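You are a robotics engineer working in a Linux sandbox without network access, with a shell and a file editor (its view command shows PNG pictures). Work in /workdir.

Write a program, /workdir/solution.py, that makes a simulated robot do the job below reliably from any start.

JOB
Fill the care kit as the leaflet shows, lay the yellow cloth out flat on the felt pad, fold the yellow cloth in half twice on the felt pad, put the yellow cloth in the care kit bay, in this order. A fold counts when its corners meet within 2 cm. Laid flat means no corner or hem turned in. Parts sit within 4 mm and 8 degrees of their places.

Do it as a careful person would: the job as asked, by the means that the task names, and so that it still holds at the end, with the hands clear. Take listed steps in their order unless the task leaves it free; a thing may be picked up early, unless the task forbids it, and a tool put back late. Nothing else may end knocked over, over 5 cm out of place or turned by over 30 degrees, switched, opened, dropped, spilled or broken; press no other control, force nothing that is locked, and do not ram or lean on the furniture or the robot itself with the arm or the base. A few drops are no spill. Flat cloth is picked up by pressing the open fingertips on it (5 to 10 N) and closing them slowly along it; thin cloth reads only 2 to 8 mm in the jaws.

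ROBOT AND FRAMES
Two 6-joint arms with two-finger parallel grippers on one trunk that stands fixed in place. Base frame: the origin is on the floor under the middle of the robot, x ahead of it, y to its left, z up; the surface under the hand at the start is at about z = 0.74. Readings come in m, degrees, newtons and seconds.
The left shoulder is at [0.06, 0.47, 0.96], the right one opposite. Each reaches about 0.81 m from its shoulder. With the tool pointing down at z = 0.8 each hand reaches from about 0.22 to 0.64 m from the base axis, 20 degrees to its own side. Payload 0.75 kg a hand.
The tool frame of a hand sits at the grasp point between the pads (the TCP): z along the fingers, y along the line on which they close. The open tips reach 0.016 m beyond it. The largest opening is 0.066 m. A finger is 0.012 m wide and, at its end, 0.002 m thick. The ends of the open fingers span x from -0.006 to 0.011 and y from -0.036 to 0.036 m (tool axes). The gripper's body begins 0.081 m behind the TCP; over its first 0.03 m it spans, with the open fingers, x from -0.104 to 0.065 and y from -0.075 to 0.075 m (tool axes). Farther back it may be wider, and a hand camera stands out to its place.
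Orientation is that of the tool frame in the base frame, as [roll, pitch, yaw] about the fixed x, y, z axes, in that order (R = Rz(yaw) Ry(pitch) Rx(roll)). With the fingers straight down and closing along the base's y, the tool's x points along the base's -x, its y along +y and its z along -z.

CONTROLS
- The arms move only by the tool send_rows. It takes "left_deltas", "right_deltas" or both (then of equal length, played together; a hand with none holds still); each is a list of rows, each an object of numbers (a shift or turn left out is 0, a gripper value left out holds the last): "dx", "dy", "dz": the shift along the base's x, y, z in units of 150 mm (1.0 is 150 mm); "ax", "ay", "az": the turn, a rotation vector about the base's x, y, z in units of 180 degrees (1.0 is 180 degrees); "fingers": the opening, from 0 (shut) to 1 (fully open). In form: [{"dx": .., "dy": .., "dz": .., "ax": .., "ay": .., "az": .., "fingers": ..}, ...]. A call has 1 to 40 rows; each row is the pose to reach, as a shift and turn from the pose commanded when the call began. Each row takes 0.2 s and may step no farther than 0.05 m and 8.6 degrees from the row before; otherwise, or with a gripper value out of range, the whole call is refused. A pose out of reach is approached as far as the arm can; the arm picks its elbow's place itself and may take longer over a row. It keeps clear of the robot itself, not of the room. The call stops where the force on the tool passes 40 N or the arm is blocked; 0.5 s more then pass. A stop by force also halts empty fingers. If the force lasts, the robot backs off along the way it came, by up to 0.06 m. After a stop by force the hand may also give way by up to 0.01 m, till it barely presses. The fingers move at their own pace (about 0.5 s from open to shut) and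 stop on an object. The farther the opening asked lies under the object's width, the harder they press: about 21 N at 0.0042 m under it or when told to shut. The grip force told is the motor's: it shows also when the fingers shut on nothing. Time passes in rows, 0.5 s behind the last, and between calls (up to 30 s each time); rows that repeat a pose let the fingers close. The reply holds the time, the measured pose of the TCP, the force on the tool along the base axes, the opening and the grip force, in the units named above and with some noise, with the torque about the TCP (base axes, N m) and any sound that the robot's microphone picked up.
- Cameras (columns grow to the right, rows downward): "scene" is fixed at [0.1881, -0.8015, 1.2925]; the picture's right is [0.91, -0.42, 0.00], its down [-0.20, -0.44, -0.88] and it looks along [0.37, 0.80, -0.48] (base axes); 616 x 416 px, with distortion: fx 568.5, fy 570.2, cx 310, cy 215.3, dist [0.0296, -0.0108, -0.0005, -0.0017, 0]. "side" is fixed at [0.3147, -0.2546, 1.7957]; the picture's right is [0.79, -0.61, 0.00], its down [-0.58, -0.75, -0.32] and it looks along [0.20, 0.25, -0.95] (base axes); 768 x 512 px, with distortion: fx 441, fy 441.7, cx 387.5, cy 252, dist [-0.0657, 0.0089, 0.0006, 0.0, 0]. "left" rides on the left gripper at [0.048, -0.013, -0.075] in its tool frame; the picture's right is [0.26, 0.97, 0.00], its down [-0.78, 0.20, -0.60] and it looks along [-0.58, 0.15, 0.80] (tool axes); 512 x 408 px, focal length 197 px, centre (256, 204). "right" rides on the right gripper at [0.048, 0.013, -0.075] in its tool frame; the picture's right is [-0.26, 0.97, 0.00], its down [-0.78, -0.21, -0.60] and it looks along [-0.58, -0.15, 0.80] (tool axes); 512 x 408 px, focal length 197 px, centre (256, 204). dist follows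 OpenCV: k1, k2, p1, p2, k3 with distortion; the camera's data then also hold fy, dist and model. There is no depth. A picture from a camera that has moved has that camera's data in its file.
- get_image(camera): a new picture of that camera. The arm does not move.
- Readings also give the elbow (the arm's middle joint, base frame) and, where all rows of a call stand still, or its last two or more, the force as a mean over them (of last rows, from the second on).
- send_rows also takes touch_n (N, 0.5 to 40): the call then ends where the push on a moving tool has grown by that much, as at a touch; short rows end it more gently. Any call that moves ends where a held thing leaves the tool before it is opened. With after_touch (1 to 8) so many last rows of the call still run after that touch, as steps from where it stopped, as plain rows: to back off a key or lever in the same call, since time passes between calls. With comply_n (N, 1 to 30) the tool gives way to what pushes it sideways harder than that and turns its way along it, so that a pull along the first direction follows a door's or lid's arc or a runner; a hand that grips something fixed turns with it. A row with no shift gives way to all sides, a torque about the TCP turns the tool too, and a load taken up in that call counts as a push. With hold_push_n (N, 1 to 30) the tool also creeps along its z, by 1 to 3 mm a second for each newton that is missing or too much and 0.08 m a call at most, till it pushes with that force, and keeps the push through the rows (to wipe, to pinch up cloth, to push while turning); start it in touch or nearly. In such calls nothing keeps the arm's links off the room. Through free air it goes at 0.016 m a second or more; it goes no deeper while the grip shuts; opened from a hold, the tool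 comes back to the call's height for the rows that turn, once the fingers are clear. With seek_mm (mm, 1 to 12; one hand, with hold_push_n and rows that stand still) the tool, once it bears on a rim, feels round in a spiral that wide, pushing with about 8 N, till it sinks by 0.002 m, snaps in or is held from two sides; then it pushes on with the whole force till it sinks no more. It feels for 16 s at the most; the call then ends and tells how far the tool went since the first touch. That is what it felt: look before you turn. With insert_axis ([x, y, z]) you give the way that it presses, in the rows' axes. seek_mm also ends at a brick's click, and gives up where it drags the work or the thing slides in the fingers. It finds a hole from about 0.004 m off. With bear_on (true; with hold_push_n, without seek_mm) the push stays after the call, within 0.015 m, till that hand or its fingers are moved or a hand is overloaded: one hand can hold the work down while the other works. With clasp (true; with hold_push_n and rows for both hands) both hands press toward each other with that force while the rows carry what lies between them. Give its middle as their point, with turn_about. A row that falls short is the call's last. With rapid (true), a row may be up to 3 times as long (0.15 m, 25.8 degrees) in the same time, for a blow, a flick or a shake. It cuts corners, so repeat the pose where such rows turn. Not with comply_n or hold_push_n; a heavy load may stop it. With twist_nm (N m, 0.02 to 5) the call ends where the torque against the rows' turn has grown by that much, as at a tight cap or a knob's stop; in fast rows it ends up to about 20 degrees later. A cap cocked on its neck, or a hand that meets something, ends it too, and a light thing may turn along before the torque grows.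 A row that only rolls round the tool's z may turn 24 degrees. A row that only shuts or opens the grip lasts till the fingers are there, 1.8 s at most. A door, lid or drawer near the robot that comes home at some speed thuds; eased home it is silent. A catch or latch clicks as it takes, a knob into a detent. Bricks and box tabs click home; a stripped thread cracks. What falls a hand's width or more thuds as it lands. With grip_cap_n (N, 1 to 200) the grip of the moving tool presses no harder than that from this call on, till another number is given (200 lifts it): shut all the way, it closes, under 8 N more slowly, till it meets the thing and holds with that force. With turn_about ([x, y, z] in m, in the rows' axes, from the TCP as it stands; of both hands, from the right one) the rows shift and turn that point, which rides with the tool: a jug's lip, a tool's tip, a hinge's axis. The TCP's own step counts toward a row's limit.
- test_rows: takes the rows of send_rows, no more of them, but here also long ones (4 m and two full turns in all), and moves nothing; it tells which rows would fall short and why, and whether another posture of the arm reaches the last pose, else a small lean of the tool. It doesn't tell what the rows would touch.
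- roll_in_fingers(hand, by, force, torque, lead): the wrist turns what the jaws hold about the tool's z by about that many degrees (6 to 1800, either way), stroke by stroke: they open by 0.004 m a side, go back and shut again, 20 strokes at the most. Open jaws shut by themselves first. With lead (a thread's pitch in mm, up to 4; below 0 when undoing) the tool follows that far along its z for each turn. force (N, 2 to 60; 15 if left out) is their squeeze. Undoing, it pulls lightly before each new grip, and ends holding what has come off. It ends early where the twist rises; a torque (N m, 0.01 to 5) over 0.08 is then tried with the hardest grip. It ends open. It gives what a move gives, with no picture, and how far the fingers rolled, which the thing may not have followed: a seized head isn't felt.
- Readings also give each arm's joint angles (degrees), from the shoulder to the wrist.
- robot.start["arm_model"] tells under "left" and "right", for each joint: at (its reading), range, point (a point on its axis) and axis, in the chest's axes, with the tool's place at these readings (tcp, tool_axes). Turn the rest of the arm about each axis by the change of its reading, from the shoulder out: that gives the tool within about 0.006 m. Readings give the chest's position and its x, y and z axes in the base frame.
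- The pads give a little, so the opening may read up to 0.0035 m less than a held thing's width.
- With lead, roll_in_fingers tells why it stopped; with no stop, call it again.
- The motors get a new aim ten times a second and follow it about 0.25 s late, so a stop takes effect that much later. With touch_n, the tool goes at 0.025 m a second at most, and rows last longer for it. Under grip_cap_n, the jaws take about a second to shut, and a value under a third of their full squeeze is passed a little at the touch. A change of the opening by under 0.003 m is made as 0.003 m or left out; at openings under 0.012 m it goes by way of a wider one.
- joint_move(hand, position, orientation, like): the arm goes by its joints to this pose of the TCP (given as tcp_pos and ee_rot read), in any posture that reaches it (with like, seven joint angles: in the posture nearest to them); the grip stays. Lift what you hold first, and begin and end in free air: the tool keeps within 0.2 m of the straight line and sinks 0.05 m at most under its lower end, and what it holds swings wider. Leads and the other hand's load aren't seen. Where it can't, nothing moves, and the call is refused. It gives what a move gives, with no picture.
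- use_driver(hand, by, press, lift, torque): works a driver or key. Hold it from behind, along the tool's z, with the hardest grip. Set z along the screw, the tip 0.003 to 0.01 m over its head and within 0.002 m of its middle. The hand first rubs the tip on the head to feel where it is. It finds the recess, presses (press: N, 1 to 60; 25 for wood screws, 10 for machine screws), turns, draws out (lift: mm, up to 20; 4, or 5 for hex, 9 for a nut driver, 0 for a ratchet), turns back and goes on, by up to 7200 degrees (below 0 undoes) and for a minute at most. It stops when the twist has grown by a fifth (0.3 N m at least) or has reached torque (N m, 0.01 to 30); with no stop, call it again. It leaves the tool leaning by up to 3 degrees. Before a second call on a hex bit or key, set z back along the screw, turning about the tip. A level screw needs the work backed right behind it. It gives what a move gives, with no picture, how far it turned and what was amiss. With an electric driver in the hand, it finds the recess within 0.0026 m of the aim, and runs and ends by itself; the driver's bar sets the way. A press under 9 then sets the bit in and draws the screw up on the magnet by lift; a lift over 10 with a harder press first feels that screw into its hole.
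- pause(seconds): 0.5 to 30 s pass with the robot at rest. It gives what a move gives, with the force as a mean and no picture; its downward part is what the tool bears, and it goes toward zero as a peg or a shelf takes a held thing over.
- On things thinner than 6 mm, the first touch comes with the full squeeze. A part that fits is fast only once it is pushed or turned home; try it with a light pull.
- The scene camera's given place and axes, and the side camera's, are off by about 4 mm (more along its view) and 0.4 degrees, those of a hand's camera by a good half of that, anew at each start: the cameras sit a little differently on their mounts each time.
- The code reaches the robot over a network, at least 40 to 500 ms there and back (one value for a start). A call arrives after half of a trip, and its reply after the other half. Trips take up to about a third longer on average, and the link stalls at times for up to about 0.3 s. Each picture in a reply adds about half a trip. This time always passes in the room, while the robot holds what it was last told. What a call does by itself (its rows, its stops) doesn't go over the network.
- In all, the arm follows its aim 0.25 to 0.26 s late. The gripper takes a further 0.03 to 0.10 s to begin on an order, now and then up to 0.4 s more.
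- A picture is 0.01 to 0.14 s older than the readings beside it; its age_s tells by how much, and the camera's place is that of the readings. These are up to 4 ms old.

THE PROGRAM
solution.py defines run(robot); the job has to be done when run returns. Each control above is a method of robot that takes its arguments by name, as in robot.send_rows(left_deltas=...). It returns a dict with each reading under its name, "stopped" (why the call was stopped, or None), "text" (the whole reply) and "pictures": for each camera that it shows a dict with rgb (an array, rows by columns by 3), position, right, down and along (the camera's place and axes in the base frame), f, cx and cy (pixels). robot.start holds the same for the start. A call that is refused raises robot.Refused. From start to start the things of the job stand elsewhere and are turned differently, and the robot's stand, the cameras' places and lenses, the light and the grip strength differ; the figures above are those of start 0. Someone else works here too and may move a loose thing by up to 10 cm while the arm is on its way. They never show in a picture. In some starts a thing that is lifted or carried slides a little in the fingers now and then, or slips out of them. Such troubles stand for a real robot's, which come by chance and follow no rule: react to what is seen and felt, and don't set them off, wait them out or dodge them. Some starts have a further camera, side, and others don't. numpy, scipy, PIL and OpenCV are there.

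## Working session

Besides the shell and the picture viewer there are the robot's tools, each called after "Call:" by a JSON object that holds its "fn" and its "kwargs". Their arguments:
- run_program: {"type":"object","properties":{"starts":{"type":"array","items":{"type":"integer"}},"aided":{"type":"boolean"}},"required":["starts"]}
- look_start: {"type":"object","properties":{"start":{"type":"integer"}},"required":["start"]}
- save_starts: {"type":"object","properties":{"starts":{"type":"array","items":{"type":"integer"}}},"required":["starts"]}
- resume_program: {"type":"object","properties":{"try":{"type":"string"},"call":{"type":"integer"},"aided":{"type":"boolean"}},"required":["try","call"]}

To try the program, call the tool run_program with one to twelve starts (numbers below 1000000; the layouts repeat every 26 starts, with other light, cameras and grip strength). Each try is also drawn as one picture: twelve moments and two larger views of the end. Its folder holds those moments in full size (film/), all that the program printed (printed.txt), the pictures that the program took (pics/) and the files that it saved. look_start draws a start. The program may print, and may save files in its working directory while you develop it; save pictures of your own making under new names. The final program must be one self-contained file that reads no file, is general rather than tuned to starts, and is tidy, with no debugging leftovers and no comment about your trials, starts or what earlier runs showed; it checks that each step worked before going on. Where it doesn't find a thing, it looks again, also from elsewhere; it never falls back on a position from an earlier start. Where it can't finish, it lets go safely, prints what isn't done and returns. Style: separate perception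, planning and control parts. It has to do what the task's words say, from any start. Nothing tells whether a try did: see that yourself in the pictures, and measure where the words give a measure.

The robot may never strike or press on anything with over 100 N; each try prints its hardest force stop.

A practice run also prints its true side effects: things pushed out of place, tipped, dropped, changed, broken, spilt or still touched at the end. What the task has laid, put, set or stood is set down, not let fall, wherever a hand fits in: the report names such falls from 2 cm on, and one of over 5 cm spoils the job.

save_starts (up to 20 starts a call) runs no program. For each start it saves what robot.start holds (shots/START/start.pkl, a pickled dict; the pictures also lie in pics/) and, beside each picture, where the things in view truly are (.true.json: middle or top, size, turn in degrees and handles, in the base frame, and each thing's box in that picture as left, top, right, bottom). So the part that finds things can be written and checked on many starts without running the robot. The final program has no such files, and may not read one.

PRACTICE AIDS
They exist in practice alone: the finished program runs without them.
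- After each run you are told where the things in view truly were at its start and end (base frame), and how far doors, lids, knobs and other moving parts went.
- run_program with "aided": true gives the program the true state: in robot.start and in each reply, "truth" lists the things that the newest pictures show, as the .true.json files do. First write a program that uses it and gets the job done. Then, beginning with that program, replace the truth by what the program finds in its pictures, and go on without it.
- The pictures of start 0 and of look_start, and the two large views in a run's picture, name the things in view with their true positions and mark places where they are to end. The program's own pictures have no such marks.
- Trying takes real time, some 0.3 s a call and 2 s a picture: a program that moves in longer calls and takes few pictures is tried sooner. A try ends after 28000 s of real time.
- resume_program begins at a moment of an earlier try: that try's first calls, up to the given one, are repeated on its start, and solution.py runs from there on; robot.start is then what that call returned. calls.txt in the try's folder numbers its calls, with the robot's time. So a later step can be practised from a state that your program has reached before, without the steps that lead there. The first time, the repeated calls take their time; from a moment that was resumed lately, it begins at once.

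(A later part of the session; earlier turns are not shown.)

```bash
cd /workdir/dev; cat src/d_zcloth.py; cat src/e_zcloth.py
```

```text
# ======================================================================================
# Planning: postures for hands that work on the cloth, and lanes to lay it down in
# ======================================================================================

INSET = 0.036       # how far along its two hems a corner is held
PINCH_GAP = 0.042
BITE = 0.025        # how far inside its crease the folded cloth is held


def nip(tip, inward, dip=0.0):
    """The pose of a pinched spot of the cloth. Its x points into the cloth, and dips by an angle."""
    return Pose(rot_z(inward) @ rot_y(dip), np.array(tip, float))


def tip_of(pose):
    return pose.apply(TIPS)


def pinch_spot(corner, scene):
    depth = INSET * np.sqrt(2) if corner.angle < 130 * DEG else 0.022
    return nip(scene.ground(corner.point + corner.inward * depth), bearing(corner.inward))


def pinch_stroke(corner, scene):
    """The spots at which a pinch begins and ends. At a corner the hand goes inward as it shuts, not to pull on the hems."""
    spot = pinch_spot(corner, scene)
    return spot.shifted(-corner.inward * PINCH_GAP / 2 * (corner.angle < 130 * DEG)), spot


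def farthest(kin, spots):
    return max(spots, key=lambda spot: np.linalg.norm(spot.p - kin.shoulder))


def pinch_cost(arm, corner, scene):
    """How awkward it is for an arm to pinch a corner; infinite where it can't, or the fingers have no room."""
    stroke, things = pinch_stroke(corner, scene), scene.others("pad")
    fingers = stroke[1].apply(list(itertools.product((-0.03, 0.01), (-0.033, 0.033), [0.01])))
    costs = pinch_options(arm.kin, farthest(arm.kin, stroke), things)[1]
    return min(costs, default=np.inf) if room(fingers, things).min() > 0.002 else np.inf


def tip_options(kin, tip, R, costs, things, near=None, turn=0.0):
    """The best postures that bring the fingertips to a point in one of many rotations, and their costs.

    They are near to a given posture, and leave room for a later turn about the vertical."""
    postures, span = kin.postures(R, tip - R @ TIPS)
    postures = postures[:, 0]
    roll = np.maximum(np.abs(postures[:, 5]), np.abs(postures[:, 5] - kin.side * turn))
    costs = costs + (np.maximum(0, span - 0.58) / 0.012) ** 2 + (postures[:, 3] / (60 * DEG)) ** 2
    costs += (np.maximum(0, 25 * DEG - postures[:, 4]) / (10 * DEG)) ** 2 + (roll / (110 * DEG)) ** 4
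    if near is not None:
        costs += (((postures - near)[:, 3:] / (50 * DEG)) ** 2).sum(1)
    usable = np.flatnonzero(kin.within_limits(postures) & (span < 0.598) & (postures[:, 4] > 6 * DEG) & (postures[:, 0] < 73.5 * DEG))
    ranks = np.unique(np.geomspace(1, 4000, 600).astype(int)) - 1
    best = usable[np.argsort(costs[usable])[ranks[ranks < len(usable)]]]
    _, joints, R, tcp = kin.chain(postures[best])
    body = room(BODY_POINTS @ R.swapaxes(-1, -2) + tcp[:, None], things).min(1)
    forearm = room(np.linspace(joints[:, 2], joints[:, 3], 8, axis=1), things).min(1) - FOREARM_RADIUS
    space = np.minimum(body, forearm)
    costs = costs[best] + (np.maximum(0, 0.02 - space) / 0.006) ** 2
    return postures[best][space > 0.005], costs[space > 0.005]


def pinch_options(kin, spot, things, turn=0.0):
    """Postures to pinch or press a spot in: the jaws close level and about across its x."""
    skew, lean, back = np.array(list(itertools.product(range(-45, 46, 5), range(-40, 56, 2), (0, 180)))).T
    R = tool_rotation(spot.yaw + (skew + back) * DEG, lean * DEG)
    return tip_options(kin, spot.p, R, (skew / 14) ** 2 + (lean / 25) ** 2 + back / 120, things, turn=turn)


def scoop_options(kin, spot, things, tilt):
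    """Postures to scoop up an edge in: the jaws close along the spot's x, the inner finger raised by a tilt."""
    side, lean = np.array(list(itertools.product((-90, 90), range(-40, 56, 2)))).T
    R = rot_exp(-tilt * spot.R[:, 1]) @ tool_rotation(spot.yaw + side * DEG, lean * DEG)
    return tip_options(kin, spot.p, R, (lean / 25) ** 2, things)


def carry_options(kin, spot, grip, things, near, ease):
    """Postures to hold a spot in. The lower it is, the closer the hand keeps to the rotation that it asks for."""
    turn, out, aside = np.array(list(itertools.product(range(-60, 61, 12), range(-36, 100, 4), range(-40, 41, 10)))).T * DEG
    outward = unit((spot.p - kin.shoulder) * [1, 1, 0])
    R = rot_exp(out[:, None] * np.cross(outward, UP) + aside[:, None] * outward) @ rot_z(turn) @ spot.R @ grip
    slack = np.interp(spot.p[2] - FELT, [0.02, 0.12], [12 * DEG, 30 * DEG]) * ease
    return tip_options(kin, spot.p, R, (turn ** 2 + out ** 2 + aside ** 2) / slack ** 2, things, near)


def gripper_balls(kin, postures):
    _, _, R, tcp = kin.chain(postures)
    return BALLS[:, :3] @ R.swapaxes(-1, -2) + tcp[:, None]


def side_by_side(options):
    """From each arm's postures and costs, the cheapest choice that keeps the grippers apart: (cost, postures)."""
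    if not all(len(costs) for _, costs in options.values()):
        return np.inf, None
    if len(options) == 1:
        (arm, (postures, costs)), = options.items()
        return costs.min(), {arm: postures[np.argmin(costs)]}
    one, other = (gripper_balls(arm.kin, postures) for arm, (postures, _) in options.items())
    apart = np.min([cdist(one[:, i], other[:, j]) - BALLS[i, 3] - BALLS[j, 3]
                    for i, j in itertools.product(range(len(BALLS)), repeat=2)], axis=0)
    costs = np.add.outer(*[costs for _, costs in options.values()]) + (np.maximum(0, 0.03 - apart) / 0.008) ** 2
    costs[apart < 0.008] = np.inf
    choice = np.unravel_index(np.argmin(costs), costs.shape)
    return costs[choice], {arm: postures[i] for (arm, (postures, _)), i in zip(options.items(), choice)}


def tip_line(ways, pace):
    """For arms that move in step from one posture to another: the postures that keep the tips on straight lines."""
    ends = {arm: [arm.kin.forward(posture) @ Pose(np.eye(3), TIPS) for posture in way] for arm, way in ways.items()}
    steps = {arm: start.step_to(end) for arm, (start, end) in ends.items()}
    count = int(max(max(np.linalg.norm(step[3:]) / pace, np.linalg.norm(step[:3]) / (6 * DEG)) for step in steps.values())) + 1
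    lines = {}
    for arm, step in steps.items():
        poses = [ends[arm][0].nudged(step * share) for share in np.arange(1, count + 1) / count]
        lines[arm] = [arm.kin.postures(pose.R, pose.apply(-TIPS))[0][0] for pose in poses]
    return lines


def halfway(start, end):
    """A stop between two stops: well over the table, and with two hands as far apart as they are."""
    tips = np.array([[stop[arm].p for arm in end] for stop in (start, end)])
    across = tips[:, -1] - tips[:, 0]
    half = unit(across.sum(0)) * np.linalg.norm(across, axis=1).min() / 2
    middle = np.maximum(tips.mean((0, 1)), [0, -np.inf, FELT + (0.22 if len(end) == 2 else 0.36)])
    return {arm: Pose(start[arm].nudged(start[arm].step_to(end[arm]) / 2).R, middle + side * half) for arm, side in zip(end, (-1, 1))}


def overreach(kin, tips, spare=0.0):
    """How far fingertips lie outside of what an arm reaches with ease, and with some to spare."""
    way = tips - kin.shoulder
    distance = np.linalg.norm(way[..., :2], axis=-1)
    limit = np.interp(tips[..., 2] - FELT, [0, 0.05, 0.11, 0.2], [0.70, 0.745, 0.775, 0.79])
    inward = (kin.side * np.arctan2(way[..., 1], way[..., 0]) - 69 * DEG) * distance
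    return np.maximum(0, np.max([distance - limit, 0.18 - distance, inward], axis=0) + spare)


@dataclass
class Lay:
    """A way to lay the cloth down, in the frame of a lane.

    The hands pass in step through `path`, as x and height, to either side of the lane's x. The cloth will run from
    the right and the left one in the directions `splay`; while it hangs, they aim in the directions `aloft`. The
    corners `area` are to lie on the bare top, and `corners` tells which hand is to pinch the cloth next, and where,
    give or take `spare`. In these points, y counts in half widths."""

    path: list
    splay: tuple
    aloft: tuple
    area: list
    corners: dict
    spare: float = 0.02
    turns: range = range(-20, 21, 5)

    def stops(self, lane, arms, span):
        def spot(x, height, side):
            return lane @ nip([x, (side - 0.5) * span, height], np.interp(height, [0.035, 0.2], [self.splay[side], self.aloft[side]]) * DEG)

        return [{arm: spot(x, height, int(arm.hand == "left")) for arm in arms} for x, height in self.path]

    def lane(self, scene, arms, holding, span, wish):
        """The lane nearest to a wished one in which the arms reach and the cloth has room."""
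        offsets = np.arange(-0.26, 0.13, 0.01)
        ways = np.array(list(itertools.product(offsets, offsets, np.array(self.turns) * DEG)))
        R, p = rot_z(ways[:, 2]) @ wish.R, wish.p + ways * [1, 1, 0]

        def placed(points):
            return np.array(points, float) @ R.swapaxes(-1, -2) + p[:, None]

        def flat(points):
            return np.c_[points, np.zeros(len(points))] * [1, span / 2 + INSET, 0]

        costs, tall = ((ways / [0.06, 0.06, 8 * DEG]) ** 2).sum(1), scene.others("pad", "tray")
        for arm in holding:
            tips = placed([stop[arm].p for stop in self.stops(upright(0, 0, 0), holding, span)])
            costs += (overreach(arm.kin, tips).max(1) / 0.002) ** 2
            costs += sum((np.maximum(0, 0.045 - thing.distance(tips[:, -2:]).min(1)) / 0.003) ** 2 for thing in tall)
        for arm in [arm for arm in arms if arm.hand in self.corners]:
            corner = placed(flat([self.corners[arm.hand]]))[:, 0]
            costs += (overreach(arm.kin, corner, self.spare) / 0.005) ** 2 + (np.maximum(0, 0.04 - scene.from_pad_edge(corner)) / 0.012) ** 2
        area = flat(self.area)
        area = np.linspace(area, np.roll(area, 1, 0), 6, endpoint=False).reshape(-1, 3)
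        area = np.vstack([area, (area + area.mean(0)) / 2])
        area, mirrored = placed(area), placed(area * [1, -1, 1])
        costs += 150 * np.clip((0.025 - scene.from_tray(area)) / 0.04, 0, 1).mean(1)
        for points, give in ((area, 0.003), (mirrored, 0.01)):
            costs += sum((np.maximum(0, 0.025 - thing.distance(points + UP * 0.03).min(1)) / give) ** 2 for thing in tall)
        costs += (np.maximum(0, scene.table_edge + 0.015 - area[..., 0].min(1)) / 0.008) ** 2
        best = np.argmin(costs)
        LOG("lane", p[best].round(3), round(bearing(R[best][:, 0]) / DEG), round(costs[best], 1))
        return Pose(R[best], scene.ground(p[best]))


def _across(near, far):
    return [(near, -1), (far, -1), (far, 1), (near, 1)]


_NEAR_CORNERS = {"right": (INSET, -0.75), "left": (INSET, 0.75)}
# From any one point: the corner farthest from it lands first, and is drawn out straight.
TRAIL = Lay([(-0.07, 0.45), (-0.04, 0.39), (0.16, 0.2), (0.30, 0.13)], (-170, -150), (-170, -150),
            [(0.01, -1), (0.15, -1.5), (0.15, 1.5), (0.01, 1)], {"right": (0.15, 0)}, 0.03)
# From any two points far apart: a corner comes to point away from the robot.
TRIANGLE = Lay([(0.27, 0.27), (0.27, 0.22), (0.20, 0.18), (0.04, 0.035), (0, 0.012)], (60, -60), (60, -60),
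               [(0, -1), (0.22, 0), (0, 1)], {"left": (0.15, 0)})
# With a corner in the left hand: its neighbour lands open where the right hand reaches it.
SLANT = Lay([(-0.075, 0.29), (-0.075, 0.25), (-0.01, 0.215), (0.13, 0.09), (0.13, 0.05)], (15, -135), (15, -135),
            [(-0.01, 1), (-0.01, 0.4), (0.1, 0.4), (0.25, 1)], {"right": (INSET, 0.8)}, 0.045, range(0, 16, 5))
# From two neighbouring corners: all of it lands flat.
FLAT = Lay([(0.335, 0.29), (0.335, 0.25), (0.265, 0.215), (0.08, 0.035), (INSET, 0.007)], (45, -45), (45, -80),
           _across(0, 0.31), _NEAR_CORNERS)
# Its far hem stays down all the while, so that it can't curl: it is drawn back, and rolls over as the hands go forward.
HALF = Lay([(-0.06, 0.11), (-0.11, 0.2), (0.08, 0.2), (0.125, 0.1), (0.118, 0.09)], (45, -45), (45, -45), _across(0, 0.15), {})
ONTO_HEM = Lay([(INSET, 0.03), (INSET, 0.01)], (45, -45), (45, -45), _across(0, 0.15), {})


def near_corners(cloth, right_arm, left_arm, scene):
    """Two open corners, one for each arm, that lie a side apart with the cloth spread beyond them; or None."""
    for right, left in itertools.permutations([corner for corner in cloth.corners if corner.flaw < 1.3], 2):
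        across = left.point - right.point
        onward = unit(np.cross(across, UP))
        if (0.88 < np.linalg.norm(across) / CLOTH_SIDE < 1.03 and across[1] > 0.15 and cloth.area > 0.7 * CLOTH_SIDE ** 2
                and ((cloth.outline - right.point) @ onward).min() > -0.035
                and pinch_cost(right_arm, right, scene) + pinch_cost(left_arm, left, scene) < 25):
            return {right_arm: right, left_arm: left}
    return None


def apex(cloth, lane, held, arm, scene):
    """The most promising corner that points along a lane, far from a held point."""
    def cost(corner):
        distance = np.linalg.norm(corner.point - held)
        return max(corner.flaw, 0.8) - min(corner.lengths.min(), 0.08) / 0.06 + max(0, abs(distance - 0.22) - 0.04) / 0.04

    options = [corner for corner in cloth.corners if corner.flaw < 2.6 and np.linalg.norm(corner.point - held) > 0.15
               and lane.local(corner.point)[0] > 0.1 and corner.inward @ lane.R[:, 0] < -0.3 and pinch_cost(arm, corner, scene) < 25]
    return min(options, key=cost, default=cloth.tip(lane.R[:, 0]))


def neighbour(cloth, held, arm, scene):
    """The open corner from which a whole hem runs to a held one, with the cloth on its right; or None."""
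    options = [corner for corner in cloth.corners if corner.flaw < 1.5 and 0.21 < np.linalg.norm(corner.point - held) < 0.265
               and abs(wrap(bearing(held - corner.point) - bearing(corner.inward) - 41 * DEG)) < 15 * DEG
               and corner.lengths[1] > 0.09 and pinch_cost(arm, corner, scene) < 25]
    return min(options, key=lambda corner: corner.flaw, default=None)


def first_pinch(cloth, arm, scene, attempt):
    """Where to take up a heap: at best a hem near a corner that lies open, else any corner or edge. Later attempts vary."""
    options = [(3 + min(corner.flaw, 3), corner) for corner in cloth.corners]
    options += [(7, cloth.tip(heading_vector(turn * DEG))) for turn in range(0, 360, 45)]
    for corner in cloth.corners:
        for edge, other, length in zip(corner.edges, corner.edges[::-1], corner.lengths):
            along = min(length - 0.027, 0.06)
            if corner.flaw < 1.2 and along > 0.03:
                hem = Corner.straight(corner.point + edge * along, unit(other - edge * (other @ edge)))
                options.append((corner.flaw + (0.06 - along) / 0.03, hem))
    costs = [cost + RANDOM.uniform(0, attempt - 1) + pinch_cost(arm, corner, scene) / 8 for cost, corner in options]
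    return options[np.argmin(costs)][1]


def arch(strip, scene, share=0.36):
    """Where to scoop up the right end of a strip, and the stops that turn it over onto the left end."""
    near, far, far_goal, near_goal = (corner.point for corner in strip.quadrangle())
    way = unit(near_goal - near)
    start = scene.ground(near + share * (far - near) + way * 0.02)
    end = scene.ground(near_goal + unit(far_goal - near_goal) * share * np.linalg.norm(far - near) - way * 0.021)
    path = [(0.02, 0.02, 10), (0.1, 0.04, 35), (0.3, 0.05, 50), (0.6, 0.05, 50), (0.9, 0.045, 50), (1, 0.035, 45), (1, 0.012, 35)]
    return nip(start, bearing(way)), [nip(start + (end - start) * done + UP * height, bearing(way), dip * DEG) for done, height, dip in path]


def drag(start, bay, right_arm, left_arm, things):
    """The arm that draws the folded cloth on from a spot by its crease, and its stops.

    Where neither arm reaches both ends, the left one brings it to the side of the tray."""
    def spots(path):
        path = [nip(start.p + UP * 0.02, start.yaw)] + [bay @ nip([0, y, z], 90 * DEG) for y, z in path if y < bay.local(start.p)[1] - 0.01]
        return path + [path[-1].raised(-0.012)]

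    into_bay = spots([(0.14, 0.035), (0.10, 0.045), (0.02, 0.04), (-0.042, 0.025)])
    if overreach(left_arm.kin, into_bay[-1].p) < 0.022:
        return left_arm, into_bay
    if len(scoop_options(right_arm.kin, start, things, 3 * DEG)[0]):
        return right_arm, into_bay
    return left_arm, spots([(TRAY.solids[0].half[1] + 0.042 + BITE, 0.018)])


# ======================================================================================
# Control: hands that pinch the cloth, carry it and slide it
# ======================================================================================


class Pinches:
    """The hands that hold the cloth, each with its rotation relative to the cloth at its pinch."""

    def __init__(self, scene, travel):
        self.scene, self.travel, self.grips = scene, travel, {}

    @property
    def obstacles(self):
        return self.scene.others("pad")

    def standing(self):
        return {arm: (arm.posture[None], np.zeros(1)) for arm in self.grips}

    def choose(self, strokes, options, *arguments):
        """For each arm a posture, and the poses of its tool along a stroke, clear of a hand that holds the cloth already."""
        ends = {arm: farthest(arm.kin, stroke) for arm, stroke in strokes.items()}
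        cost, postures = side_by_side(self.standing() | {arm: options(arm.kin, end, self.obstacles, *arguments) for arm, end in ends.items()})
        if not np.isfinite(cost):
            raise Mishap("the cloth is out of reach")
        LOG("  choose", round(cost, 1), [(postures[arm] / DEG).round().tolist() for arm in strokes])
        return {arm: (postures[arm], *[arm.kin.forward(postures[arm]).shifted(spot.p - ends[arm].p) for spot in stroke])
                for arm, stroke in strokes.items()}

    def hover(self, arm, tool, posture, gap):
        """Goes over a pose of the tool, and tells what is seen from there."""
        over = arm.kin.inverse(tool.raised(0.07), posture, reach=0.604, margin=DEG)
        if over is None:
            raise Mishap("the cloth is out of reach")
        arm.grip(gap)
        self.travel(arm, over)
        return Cloth([self.scene.look(arm)], self.scene)

    @staticmethod
    def press(arm, tool, push):
        arm.glide(tool.raised(0.02), tool.raised(0.005), pace=0.02)
        arm.settle(tool.raised(0.005), TIPS, 0.0012, 1)
        arm.glide(tool, pace=0.01, push=-UP * push)

    @staticmethod
    def sweep(arm, start, end, gap, push):
        """Works the fingers slowly to an opening, pressed down, while the tool goes from one pose to another."""
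        first, last = (arm.kin.inverse(pose, arm.posture, reach=0.6045, margin=DEG) for pose in (start, end))
        if first is None or last is None:
            raise Mishap("the cloth is out of reach")
        gaps = np.r_[np.linspace(arm.gap, gap, int(abs(gap - arm.gap) / 0.005) + 2)[1:], gap]
        postures = first + (last - first) * ((gaps - arm.gap) / (gap - arm.gap))[:, None]
        force = (unit(end.p - start.p) * [1, 1, 0] * 0.8 - UP) * push
        try:
            perform({arm: [arm.lead(posture, np.sign(last - first), force) for posture in postures]}, list(gaps))
        except Interrupted:
            arm.grip(gap)

    def pinch(self, corners, turn=0.0):
        """Pinches corners, a finger on each side of the line that halves them."""
        strokes = {arm: pinch_stroke(corner, self.scene) for arm, corner in corners.items()}
        for arm, (posture, wide, shut) in self.choose(strokes, pinch_options, turn).items():
            corner, shift = corners[arm], np.zeros(3)
            for gap, push in ((PINCH_GAP, 5), (PINCH_GAP + 0.006, 8), (PINCH_GAP + 0.012, 8)):
                seen = self.hover(arm, wide.shifted(shift), posture, gap)
                closer = seen.corner_near(corner.point + shift, 0.022) if corner.angle < np.pi else None
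                if closer and closer.flaw < max(1, corner.flaw):
                    shift = (closer.point - corner.point) * [1, 1, 0]
                elif not seen.covers(tip_of(shut) + shift, 0.006):
                    raise Mishap("the corner is no longer where it was")
                self.press(arm, wide.shifted(shift), push)
                self.sweep(arm, wide.shifted(shift), shut.shifted(shift), 0, push)
                LOG("  pinch", arm.hand, closer and round(closer.flaw, 1), TRUE(corner.point + shift), ((tip_of(arm.pose) - tip_of(shut) - shift) * 1000).round().tolist(), "gap", arm.gap)
                if self.holds(arm):
                    break
                arm.glide(arm.pose.raised(0.03))
            self.grips[arm] = strokes[arm][1].R.T @ shut.R
            self.check(arm)
        self.carry([self.now(0.025)])

    def scoop(self, arm, cloth, spot, tilt, gap=0.04, push=4):
        """The inner finger holds the cloth down at a spot, and the outer one sweeps the edge up against it."""
        stroke = spot.shifted((UP * np.sin(tilt) - spot.R[:, 0]) * gap / 2), spot
        posture, wide, shut = self.choose({arm: stroke}, scoop_options, tilt)[arm]
        if not self.hover(arm, wide, posture, gap).agrees(cloth):
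            raise Mishap("the cloth is no longer where it was")
        self.press(arm, wide, push)
        self.sweep(arm, wide, shut, 0, push)
        self.grips[arm] = spot.R.T @ shut.R
        LOG("  scoop", arm.hand, ((tip_of(arm.pose) - spot.p) * 1000).round(1), "gap", arm.gap)
        self.check(arm)

    def slide(self, arm, cloth, start, end, push=3):
        """Draws the cloth along under the open fingertips."""
        stroke = [nip(self.scene.ground(point), bearing(end - start)) for point in (start, end)]
        posture, first, last = self.choose({arm: stroke}, pinch_options)[arm]
        if not self.hover(arm, first, posture, OPENING).agrees(cloth):
            raise Mishap("the cloth is no longer where it was")
        self.press(arm, first, push)
        arm.glide(last, pace=0.012, push=-UP * push)
        arm.glide(arm.pose.raised(0.01), arm.pose.raised(0.06))

    def now(self, rise=0.0):
        """The stop at which the hands are, or one above it."""
        return {arm: Pose(arm.pose.R @ grip.T, tip_of(arm.pose) + UP * rise) for arm, grip in self.grips.items()}

    @property
    def span(self):
        return np.linalg.norm(np.ptp([spot.p for spot in self.now().values()], axis=0))

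    def stretch(self, arm, other):
        """Draws one hand away from the other till the cloth holds it back. Tells how far apart they may be."""
        with suppress(Interrupted):
            while self.span < 0.31:
                before, away = self.span, unit(tip_of(arm.pose) - tip_of(other.pose))
                arm.glide(arm.pose.shifted(away * 0.022), pace=0.011)
                self.check(arm, other)
                if self.span < before + 0.014:
                    break
        return self.span - 0.008

    def turn(self, arm, R):
        """Turns a hand about its fingertips, as near to a rotation as it can."""
        self.move([{arm: Pose(R @ self.grips[arm].T, tip_of(arm.pose))}], ease=0.15)

    @staticmethod
    def holds(arm):
        return 0.001 < arm.gap < 0.018

    def check(self, *arms):
        if not all(map(self.holds, arms)):
            raise Mishap("the cloth is not in the fingers")

    def move(self, stops, pace=0.025, ease=1.0):
        """Passes through stops, each a spot by arm. `ease` is how freely the hands may turn from what the spots ask for."""
        course = [{arm: arm.posture for arm in stops[0]}]
        for stop in stops:
            cost, postures = side_by_side(self.standing() | {
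                arm: carry_options(arm.kin, spot, self.grips[arm], self.obstacles, course[-1][arm], ease) for arm, spot in stop.items()})
            if not np.isfinite(cost):
                LOG("  no way", {arm.hand: spot.p.round(3) for arm, spot in stop.items()})
                raise Mishap("the cloth can't be carried there")
            course.append(postures)
        lines = [tip_line({arm: (a[arm], b[arm]) for arm in stops[0]}, pace) for a, b in zip(course, course[1:])]
        perform({arm: arm.script([posture for line in lines for posture in line[arm]]) for arm in stops[0]})

    def carry(self, stops, pace=0.025):
        self.move(stops, pace)
        self.check(*self.grips)

    def release(self, *arms, gap=PINCH_GAP + 0.004, push=3, outward=1):
        """Presses the pinches down and draws them out smooth as the fingers open; then lifts the hands."""
        for arm in arms:
            spot = self.now()[arm]
            down = arm.pose.shifted(self.scene.ground(spot.p) - spot.p)
            with suppress(Mishap):
                if push:
                    arm.glide(down, pace=0.01, push=-UP * push)
                    self.sweep(arm, down, down.shifted(-outward * heading_vector(spot.yaw) * gap / 2), gap, push)
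            if arm.gap < gap / 2:
                arm.grip(gap)
        rises = [{arm: self.now(rise)[arm] for arm in arms} for rise in (0.012, 0.08)]
        try:
            if arms:
                self.move(rises)
        finally:
            for arm in arms:
                del self.grips[arm]


def TRUE(point):
    pass
```

```bash
cd /workdir/dev; cat src/a_geometry.py src/b_models.py
```

```text
import itertools
import re
from contextlib import suppress
from dataclasses import dataclass

import cv2
import numpy as np
from scipy import ndimage
from scipy.optimize import linear_sum_assignment
from scipy.spatial.distance import cdist
from scipy.spatial.transform import Rotation

# ======================================================================================
# Geometry and kinematics
# ======================================================================================

UP = np.array([0.0, 0.0, 1.0])
DEG = np.pi / 180


def unit(v):
    v = np.asarray(v, float)
    return v / (np.linalg.norm(v, axis=-1, keepdims=True) + 1e-12)


def wrap(angle, period=2 * np.pi):
    return (angle + period / 2) % period - period / 2


def _plane_turn(angle, i, j):
    angle = np.asarray(angle, float)
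    R = np.zeros(angle.shape + (3, 3))
    R[..., 3 - i - j, 3 - i - j] = 1
    R[..., i, i] = R[..., j, j] = np.cos(angle)
    R[..., j, i] = np.sin(angle)
    R[..., i, j] = -np.sin(angle)
    return R


def rot_y(angle):
    return _plane_turn(angle, 2, 0)


def rot_z(angle):
    return _plane_turn(angle, 0, 1)


def rot_exp(vector):
    return Rotation.from_rotvec(vector).as_matrix()


def rot_log(R):
    return Rotation.from_matrix(R).as_rotvec()


def heading_vector(angle):
    return np.array([np.cos(angle), np.sin(angle), 0.0])


def tool_rotation(heading, lean):
    """Fingers down, closing level and across `heading`, their tips swung toward it by `lean`."""
    return rot_z(heading) @ rot_y(np.pi - np.asarray(lean, float))


@dataclass
class Pose:
    R: np.ndarray
    p: np.ndarray

    def __matmul__(self, other):
        return Pose(self.R @ other.R, self.R @ other.p + self.p)

    def inverse(self):
        return Pose(self.R.T, -self.R.T @ self.p)

    def apply(self, points):
        return np.asarray(points) @ self.R.T + self.p

    def local(self, points):
        return (np.asarray(points) - self.p) @ self.R

    def shifted(self, shift):
        return Pose(self.R, self.p + shift)

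    def raised(self, height):
        return self.shifted(UP * height)

    def nudged(self, step):
        """Turned about its own origin by step[:3] and shifted by step[3:], in the parent's axes."""
        return Pose(rot_exp(step[:3]) @ self.R, self.p + step[3:])

    def step_to(self, other):
        return np.r_[rot_log(other.R @ self.R.T), other.p - self.p]

    @property
    def yaw(self):
        return np.arctan2(self.R[1, 0], self.R[0, 0])


def upright(x, y, z, yaw=0.0):
    return Pose(rot_z(yaw), np.array([x, y, z], float))


def freedom(pose, turns=(), shifts=(), pivot=None):
    """Nudges of a pose, one a column: turns about axes through a pivot, and shifts."""
    arm = np.zeros(3) if pivot is None else pose.p - pivot
    columns = [np.r_[turn, np.cross(turn, arm)] for turn in turns]
    return np.array(columns + [np.r_[0, 0, 0, shift] for shift in shifts]).T


def sliding(pose, shift, turn):
    """The freedom of a thing that rests on a level surface."""
    return freedom(pose, [UP * turn], np.eye(3)[:2] * shift)


class Kinematics:
    """One arm: waist, shoulder, elbow and a spherical wrist. Joint values are its readings in radians."""

    JOINTS = [0, 1, 3, 4, 5, 6]
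    REACH = 0.600
    INWARD = 78 * DEG                          # beyond this the forearm meets the trunk
    EASY = np.array([0, 0, 0, 0, 1.0, 0])      # picks the posture with the wrist bent downward

    def __init__(self, model, chest):
        points = np.array(model["point"]) + chest
        self.side = float(np.sign(model["axis"][0][2]))
        self.shoulder = points[1]
        upper = points[3] - points[1]
        self.upper = np.linalg.norm(upper)
        self.fore = np.linalg.norm(points[5] - points[3])
        self.hand = np.linalg.norm(np.array(model["tcp"]) + chest - points[5])
        outward = upper @ heading_vector(self.side * model["at"][0] * DEG)
        self.crook = np.arctan2(outward, upper[2]) - model["at"][1] * DEG
        self.limits = np.array(model["range"])[self.JOINTS] * DEG
        self.limits[0, 1] = self.INWARD

    def chain(self, q):
        """Joint axes, points on them, tool rotation and TCP, for one posture or an array of them."""
        q = np.asarray(q, float)
        waist = rot_z(self.side * q[..., 0])
        upper = waist @ rot_y(q[..., 1] + self.crook)
        fore = waist @ rot_y(q[..., 1] + q[..., 2])
        rolled = fore @ rot_z(self.side * q[..., 3])
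        tool = rolled @ rot_y(q[..., 4]) @ rot_z(self.side * q[..., 5])
        elbow = self.shoulder + self.upper * upper[..., 2]
        wrist = elbow + self.fore * fore[..., 2]
        shoulder = np.broadcast_to(self.shoulder, elbow.shape)
        axes = [self.side * waist[..., 2], waist[..., 1], waist[..., 1],
                self.side * fore[..., 2], rolled[..., 1], self.side * tool[..., 2]]
        points = [shoulder, shoulder, elbow, wrist, wrist, wrist]
        return np.stack(axes, -2), np.stack(points, -2), tool, wrist + self.hand * tool[..., 2]

    def forward(self, q):
        return Pose(*self.chain(q)[2:])

    def jacobian(self, q):
        axes, points, _, tcp = self.chain(q)
        return np.vstack([axes.T, np.cross(axes, tcp - points).T])

    def postures(self, R, p):
        """Both elbow-up postures for tool poses, shape (..., 2, 6), and the wrist's distance from the shoulder."""
        w = p - self.hand * R[..., 2] - self.shoulder
        azimuth = np.arctan2(w[..., 1], w[..., 0])
        span = np.linalg.norm(w, axis=-1)
        cosine = (span ** 2 - self.upper ** 2 - self.fore ** 2) / (2 * self.upper * self.fore)
        bend = np.arccos(np.clip(cosine, -1, 1))
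        upper = np.arctan2(np.hypot(w[..., 0], w[..., 1]), w[..., 2]) - np.arctan2(
            self.fore * np.sin(bend), self.upper + self.fore * np.cos(bend))
        M = np.swapaxes(rot_z(azimuth) @ rot_y(upper + bend), -1, -2) @ R
        pitch = np.arccos(np.clip(M[..., 2, 2], -1, 1))
        roll = np.arctan2(M[..., 1, 2], M[..., 0, 2])
        spin = np.arctan2(M[..., 2, 1], -M[..., 2, 0])
        arm = [self.side * azimuth, upper - self.crook, bend + self.crook]
        plain = np.stack(arm + [self.side * roll, pitch, self.side * spin], -1)
        flipped = np.stack(arm + [wrap(self.side * roll + np.pi), -pitch, wrap(self.side * spin + np.pi)], -1)
        return np.stack([plain, flipped], -2), span

    def within_limits(self, q, margin=3 * DEG):
        return np.all((q > self.limits[:, 0] + margin) & (q < self.limits[:, 1] - margin), axis=-1)

    def inverse(self, pose, near, reach=REACH, margin=3 * DEG):
        """The posture for a pose that lies nearest to `near`, or None where there is none."""
        options, span = self.postures(pose.R, pose.p)
        options = [q for q in options if self.within_limits(q, margin)]
        if span > reach or not options:
            return None
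        return min(options, key=lambda q: np.abs(q - near).sum())

    def gravity_torque(self, q):
        axes, points, _, tcp = self.chain(q)
        links = [(0.8, (points[1] + points[2]) / 2, 2), (0.75, (points[2] + points[3]) / 2, 3),
                 (0.6, (points[3] + tcp) / 2, 6)]
        torque = np.zeros(6)
        for mass, centre, carriers in links:
            torque[:carriers] -= 9.81 * mass * (axes * np.cross(centre - points, UP)).sum(1)[:carriers]
        return torque


# ======================================================================================
# Models: the shapes and colours of the things of the job, and of the gripper
# ======================================================================================

TABLE = 0.74
WORK_AREA = np.array([[0.24, -0.66], [0.90, 0.66]])
TABLE_COLOUR = np.array([120.0, 150.0, 176.0])

# Mean and spread of log(red / green), log(blue / green) and log(brightness), with the table at TABLE_COLOUR.
MATERIALS = {
    "table": ([-0.20, 0.15, 5.02], [0.030, 0.022, 0.20]),
    "felt": ([-0.02, -0.01, 4.70], [0.028, 0.028, 0.15]),
    "wood": ([0.20, -0.31, 5.12], [0.080, 0.075, 0.33]),
    "cork": ([0.16, -0.29, 5.10], [0.060, 0.090, 0.33]),
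    "paper": ([0.00, -0.03, 5.42], [0.030, 0.040, 0.17]),
    "label": ([0.00, -0.03, 5.00], [0.035, 0.035, 0.42]),
    "cloth": ([0.19, -0.91, 5.02], [0.055, 0.200, 0.25]),
    "amber": ([0.42, -0.40, 4.35], [0.170, 0.300, 0.35]),
    "black": ([-0.02, -0.02, 3.95], [0.050, 0.050, 0.40]),
    "lid": ([-0.38, -0.16, 4.62], [0.110, 0.060, 0.28]),
    "steel": ([-0.11, 0.06, 4.62], [0.080, 0.070, 0.25]),
    "handle": ([0.40, -0.28, 4.28], [0.110, 0.160, 0.25]),
    "brass": ([0.19, -0.62, 4.55], [0.080, 0.180, 0.20]),
    "bristle": ([0.04, -0.17, 5.28], [0.050, 0.090, 0.25]),
    "green": ([-0.22, -0.20, 4.85], [0.045, 0.035, 0.30]),
    "cream": ([0.04, -0.24, 5.12], [0.045, 0.100, 0.35]),
    "orange": ([0.47, -0.60, 4.70], [0.100, 0.150, 0.35]),
    "red": ([0.68, -0.17, 4.35], [0.170, 0.090, 0.35]),
}


@dataclass
class Outline:
    """Points on edges. `contrast` weighs the colours so that they rise toward an edge's left, seen
    from above; where it is zero, any change of colour counts."""

    points: np.ndarray
    along: np.ndarray
    contrast: np.ndarray

    def where(self, keep):
        return Outline(self.points[keep], self.along[keep], self.contrast[keep])

    @staticmethod
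    def of_lines(corners, spacing, contrast=(0, 0, 0)):
        points, along = [], []
        for a, b in zip(corners[:-1], corners[1:]):
            count = max(1, round(np.linalg.norm(b - a) / spacing))
            points += [a + (b - a) * (i + 1) / (count + 1) for i in range(count)]
            along += [unit(b - a)] * count
        return Outline(np.array(points), np.array(along), np.tile(np.array(contrast, float), (len(points), 1)))

    @staticmethod
    def join(outlines):
        return Outline(*[np.vstack([getattr(o, name) for o in outlines]) for name in ("points", "along", "contrast")])


@dataclass
class Solid:
    """An upright prism. `half` is (radius,) or the half sides of a rectangle. Its lower and upper rims
    show as edges, set in by their bevels, unless those are None."""

    material: str
    bottom: float
    top: float
    half: tuple
    centre: tuple = (0.0, 0.0)
    bevels: tuple = (0.0003, 0.0003)

    @property
    def round(self):
        return len(self.half) == 1

    def rim(self, height, inset=0.0):
        """The corners round the prism, anticlockwise, the first one repeated."""
        if self.round:
            angles = np.linspace(0, 2 * np.pi, 41)
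            corners = np.c_[np.cos(angles), np.sin(angles)]
        else:
            corners = np.array([[1, 1], [-1, 1], [-1, -1], [1, -1], [1, 1]])
        return np.c_[corners * np.subtract(self.half, inset) + self.centre, np.full(len(corners), height)]

    def distance(self, points):
        flat = np.abs(points[..., :2] - self.centre)
        if self.round:
            side = np.hypot(flat[..., 0], flat[..., 1]) - self.half[0]
        else:
            side = np.maximum(flat[..., 0] - self.half[0], flat[..., 1] - self.half[1])
        end = np.maximum(self.bottom - points[..., 2], points[..., 2] - self.top)
        return np.where((side > 0) & (end > 0), np.hypot(side, end), np.maximum(side, end))

    def skin(self, spacing):
        """Patches of the surface: their middles, and their outward normals times their areas."""
        points, faces = [], []
        rim = self.rim(0)[::2] if self.round else self.rim(0)
        layers = max(1, round((self.top - self.bottom) / spacing))
        for a, b in zip(rim[:-1], rim[1:]):
            count = max(1, round(np.linalg.norm(b - a) / spacing))
            for i, j in itertools.product(range(count), range(layers)):
                height = self.bottom + (self.top - self.bottom) * (j + 0.5) / layers
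                points.append(a + (b - a) * (i + 0.5) / count + UP * height)
                faces.append(np.cross(b - a, UP) / count * (self.top - self.bottom) / layers)
        sides = 2 * np.resize(self.half, 2)
        counts = np.maximum(2, np.round(sides / spacing)).astype(int)
        for cell in itertools.product(*map(range, counts)):
            place = ((np.array(cell) + 0.5) / counts - 0.5) * sides
            if not self.round or np.hypot(*place) < self.half[0]:
                points += [np.r_[place + self.centre, self.top], np.r_[place + self.centre, self.bottom]]
                faces += [UP * np.prod(sides / counts), -UP * np.prod(sides / counts)]
        return np.array(points), np.array(faces)

    def outline(self, eye, spacing):
        """The edges and outlines that face an eye."""
        inset = 0.0 if self.round else self.bevels[0]
        low, high = self.rim(self.bottom + 0.001, inset), self.rim(self.top - 0.001, inset)
        facing = (np.cross(np.diff(low, axis=0), UP) * (eye - low[:-1])).sum(1) > 0
        sides = (facing != np.roll(facing, 1)) | (facing & (not self.round))
        lines = [np.array([low[i], high[i]]) for i in np.flatnonzero(sides) if any(self.bevels)]
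        for height, bevel, whole in zip((self.bottom, self.top), self.bevels, (eye[2] < self.bottom, eye[2] > self.top)):
            if bevel is not None:
                rim = self.rim(height, bevel)
                lines += [rim[i:i + 2] for i in np.flatnonzero(facing | whole)]
        return [Outline.of_lines(line, spacing) for line in lines]


class Shape:
    """Solids stacked in a frame whose origin is the middle of the foot."""

    def __init__(self, solids, spacing=0.003, markings=None):
        self.solids, self.markings = solids, markings
        self.height = max(solid.top for solid in solids)
        self.radius = max(np.linalg.norm(solid.half) for solid in solids)
        self.extent = np.hypot(self.radius, self.height / 2)
        self.round = all(solid.round for solid in solids)
        self.corners = np.vstack([solid.rim(z) for solid in solids for z in (solid.bottom, solid.top)])
        self.skin = []
        for solid in solids:
            points, faces = solid.skin(spacing)
            bare = self.distance(points + 0.0005 * unit(faces)) > 0
            self.skin.append((solid.material, points[bare], faces[bare]))

    def distance(self, points):
        return np.min([solid.distance(points) for solid in self.solids], axis=0)

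    def rests(self):
        """Its ways to lie on the table other than upright, as poses with its middle over the origin."""
        turns = [rot_y(np.pi / 2)]
        if self.round and self.height < self.radius:
            turns.append(rot_y(np.pi))
        elif not self.round and len(set(self.solids[0].half)) > 1:
            turns.append(rot_y(np.pi / 2) @ rot_z(np.pi / 2))
        return [Pose(R, UP * (TABLE - (self.corners @ R[2]).min()) - R[:, 2] * [1, 1, 0] * self.height / 2) for R in turns]

    def outline(self, eye):
        return self.markings or Outline.join([line for solid in self.solids for line in solid.outline(eye, 0.0012)])


@dataclass
class Thing:
    shape: Shape
    pose: Pose

    def distance(self, points):
        return self.shape.distance(self.pose.local(points))

    @property
    def middle(self):
        return self.pose.apply(UP * self.shape.height / 2)

    @property
    def extent(self):
        return self.shape.extent


@dataclass
class Part:
    """A part of the kit, held at one of the heights `grips` over its foot. Its pocket is a hollow in
    the tray's frame, in which it stands turned by `turn`."""

    name: str
    shape: Shape
    grips: tuple
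    pocket: Solid
    turn: float = 0.0
    swatch: tuple = None

    @property
    def symmetry(self):
        """The least turn about its axis that leaves it as it was; zero for a round part."""
        half = self.shape.solids[0].half
        return 0.0 if self.shape.round else np.pi / 2 if half[0] == half[1] else np.pi

    @property
    def seat(self):
        return upright(*self.pocket.centre, self.pocket.bottom, self.turn)

    def width(self, azimuth, height):
        """What the fingers close on when they come from this azimuth."""
        half = next(solid.half for solid in self.shape.solids if solid.top >= height)
        return 2 * (half[0] if self.shape.round else np.abs([np.sin(azimuth), np.cos(azimuth)]) @ half)


TRAY_HEIGHT = 0.026
BAY = Solid("wood", 0.006, TRAY_HEIGHT, (0.088, 0.088), (-0.054, 0.0))


def _pocket(u, v, depth, *half):
    return Solid("wood", TRAY_HEIGHT - depth, TRAY_HEIGHT, half, (u, v))


def _stick(colour, v, swatch):
    shape = Shape([Solid(colour, 0, 0.056, (0.007, 0.007))])
    return Part(f"{colour} filler stick", shape, (0.049,), _pocket(0.068, v, 0.014, 0.0078, 0.0078), swatch=swatch)


def _turned(*layers):
    """A round shape from layers of (material, top, radius, lower bevel, upper bevel), in millimetres."""
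    solids, bottom = [], 0.0
    for material, top, radius, *bevels in layers:
        bevels = tuple(None if bevel is None else bevel / 1000 for bevel in bevels)
        solids.append(Solid(material, bottom, top / 1000, (radius / 1000,), bevels=bevels))
        bottom = top / 1000
    return Shape(solids)


# In the order of the leaflet. A stick's hole is the one beside the swatch of its colour.
PARTS = [
    Part("small oil bottle",
         _turned(("amber", 16.5, 17.2, 0.4, None), ("label", 51.2, 17.3, 0.01, 0.01), ("amber", 59, 17.1, None, None),
                 ("amber", 69.5, 13, None, None), ("black", 86, 10.4, 0.2, 1.5)),
         (0.047, 0.079), _pocket(0.116, 0.062, 0.014, 0.0179)),
    Part("beeswax tin", _turned(("steel", 15.6, 25.2, 0.3, None), ("lid", 23.4, 25.2, 0.2, 0.9)),
         (0.023,), _pocket(0.116, 0.002, 0.009, 0.026)),
    Part("round wax dauber",
         _turned(("handle", 37.7, 12.1, 0.4, 0.01), ("brass", 48, 12.2, None, None), ("bristle", 73, 12.6, None, 0.9)),
         (0.040, 0.062), _pocket(0.116, -0.060, 0.014, 0.01285)),
    Part("cork rubbing block", Shape([Solid("cork", 0, 0.032, (0.025, 0.014))]),
         (0.028,), _pocket(0.064, -0.056, 0.014, 0.015, 0.026), turn=np.pi / 2),
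    _stick("cream", 0.074, (0, 0.5, 0.5)),
    _stick("orange", 0.047, (0, -0.3, -0.7)),
    _stick("red", 0.020, (0, -0.8, -0.2)),
    _stick("black", -0.007, (-0.7, -0.3, 0)),
]


def _tray():
    body, darker = Solid("wood", 0, TRAY_HEIGHT, (0.150, 0.096)), (-0.5, -0.4, -0.1)
    lines = [Outline.of_lines(body.rim(TRAY_HEIGHT), 0.004, (1, 0, -0.3)),
             Outline.of_lines(BAY.rim(TRAY_HEIGHT), 0.004, darker)]
    for part in PARTS:
        lines.append(Outline.of_lines(part.pocket.rim(TRAY_HEIGHT), 0.0015, darker))
        if part.swatch:
            swatch = Solid("wood", 0, 0, (0.006, 0.008), (0.0483, part.pocket.centre[1]))
            lines.append(Outline.of_lines(swatch.rim(TRAY_HEIGHT), 0.002, part.swatch))
    return Shape([body], 0.012, Outline.join(lines))


def _pad():
    body = Solid("felt", 0, 0.003, (0.175, 0.185))
    return Shape([body], 0.02, Outline.of_lines(body.rim(body.top), 0.005, (0.3, -0.3, -1)))


TRAY = _tray()
PAD = _pad()
STICK_BLOCK = Shape([Solid("green", 0, 0.018, (0.048, 0.040))], 0.006)
STICK_HOLES = np.array([[u, v, 0.006] for u in (-0.025, 0.025) for v in (-0.021, 0.021)])
LEAFLET = Shape([Solid("paper", 0, 0.297, (0.015, 0.21), (0.015, 0))], 0.02)
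LEAFLET_REST = Pose(rot_y(27 * DEG), UP * TABLE)
SHAPES = {"tray": TRAY, "pad": PAD, "leaflet": LEAFLET, "stick block": STICK_BLOCK} | {part.name: part.shape for part in PARTS}
STANDING = upright(0, 0, TABLE)
FELT = TABLE + PAD.height
CLOTH_SIDE = 0.28

# One finger in the tool's frame, y counted from its inner face, as two convex pieces.
FINGER = [
    np.array([[7.3, 0.9, 17.3], [7.3, 3, 17.3], [-1.2, 0, 15.5], [-27.9, 7.8, -53.4], [18.1, 6.6, -37.4],
              [14, 14, -14], [19, 19, -30], [-28, 20, -53]]) / 1000,
    np.array([[18, 6.6, -37], [21, 19, -31], [22, 27, -35], [23, 36, -44], [24, 40, -56], [22, 7, -62],
              [-28, 7.8, -53], [-28, 60, -70], [-20, 8, -75]]) / 1000,
]
# The straight edges of the right hand's open fingers that its camera sees against the room.
FINGER_EDGES = np.array([[[-1.2, 32.9, 15.5], [-28.0, 40.5, -53.4]], [[-1.3, -32.9, 15.5], [-27.8, -40.9, -53.4]],
                         [[7.5, 36.1, 17.4], [14.5, 47.2, -13.8]], [[7.5, -36.1, 17.4], [14.4, -47.1, -13.9]]]) / 1000
# The rest of the gripper, as boxes from corner to corner: rail, camera, counterweight and motor.
GRIPPER = np.array([[[-30, -75, -105], [30, 75, -76]], [[30, -32, -105], [66, 32, -72]],
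                    [[-118, -25, -140], [-30, 25, -90]], [[-34, -34, -200], [34, 34, -105]]]) / 1000
# The whole gripper as balls: x, y, z and radius.
BALLS = np.array([[0, -48, -90, 36], [0, 0, -90, 36], [0, 48, -90, 36], [46, 0, -89, 34], [-55, 0, -115, 34],
                  [-95, 0, -115, 34], [0, 0, -135, 45], [0, 0, -185, 45], [0, 0, -50, 28]]) / 1000
FOREARM_RADIUS = 0.04
PADS = np.array([0.002, 0.0, 0.006])       # the point between the fingers that is laid on a part's axis
TIPS = np.array([0.003, 0.0, 0.0165])
OPENING = 0.066
```

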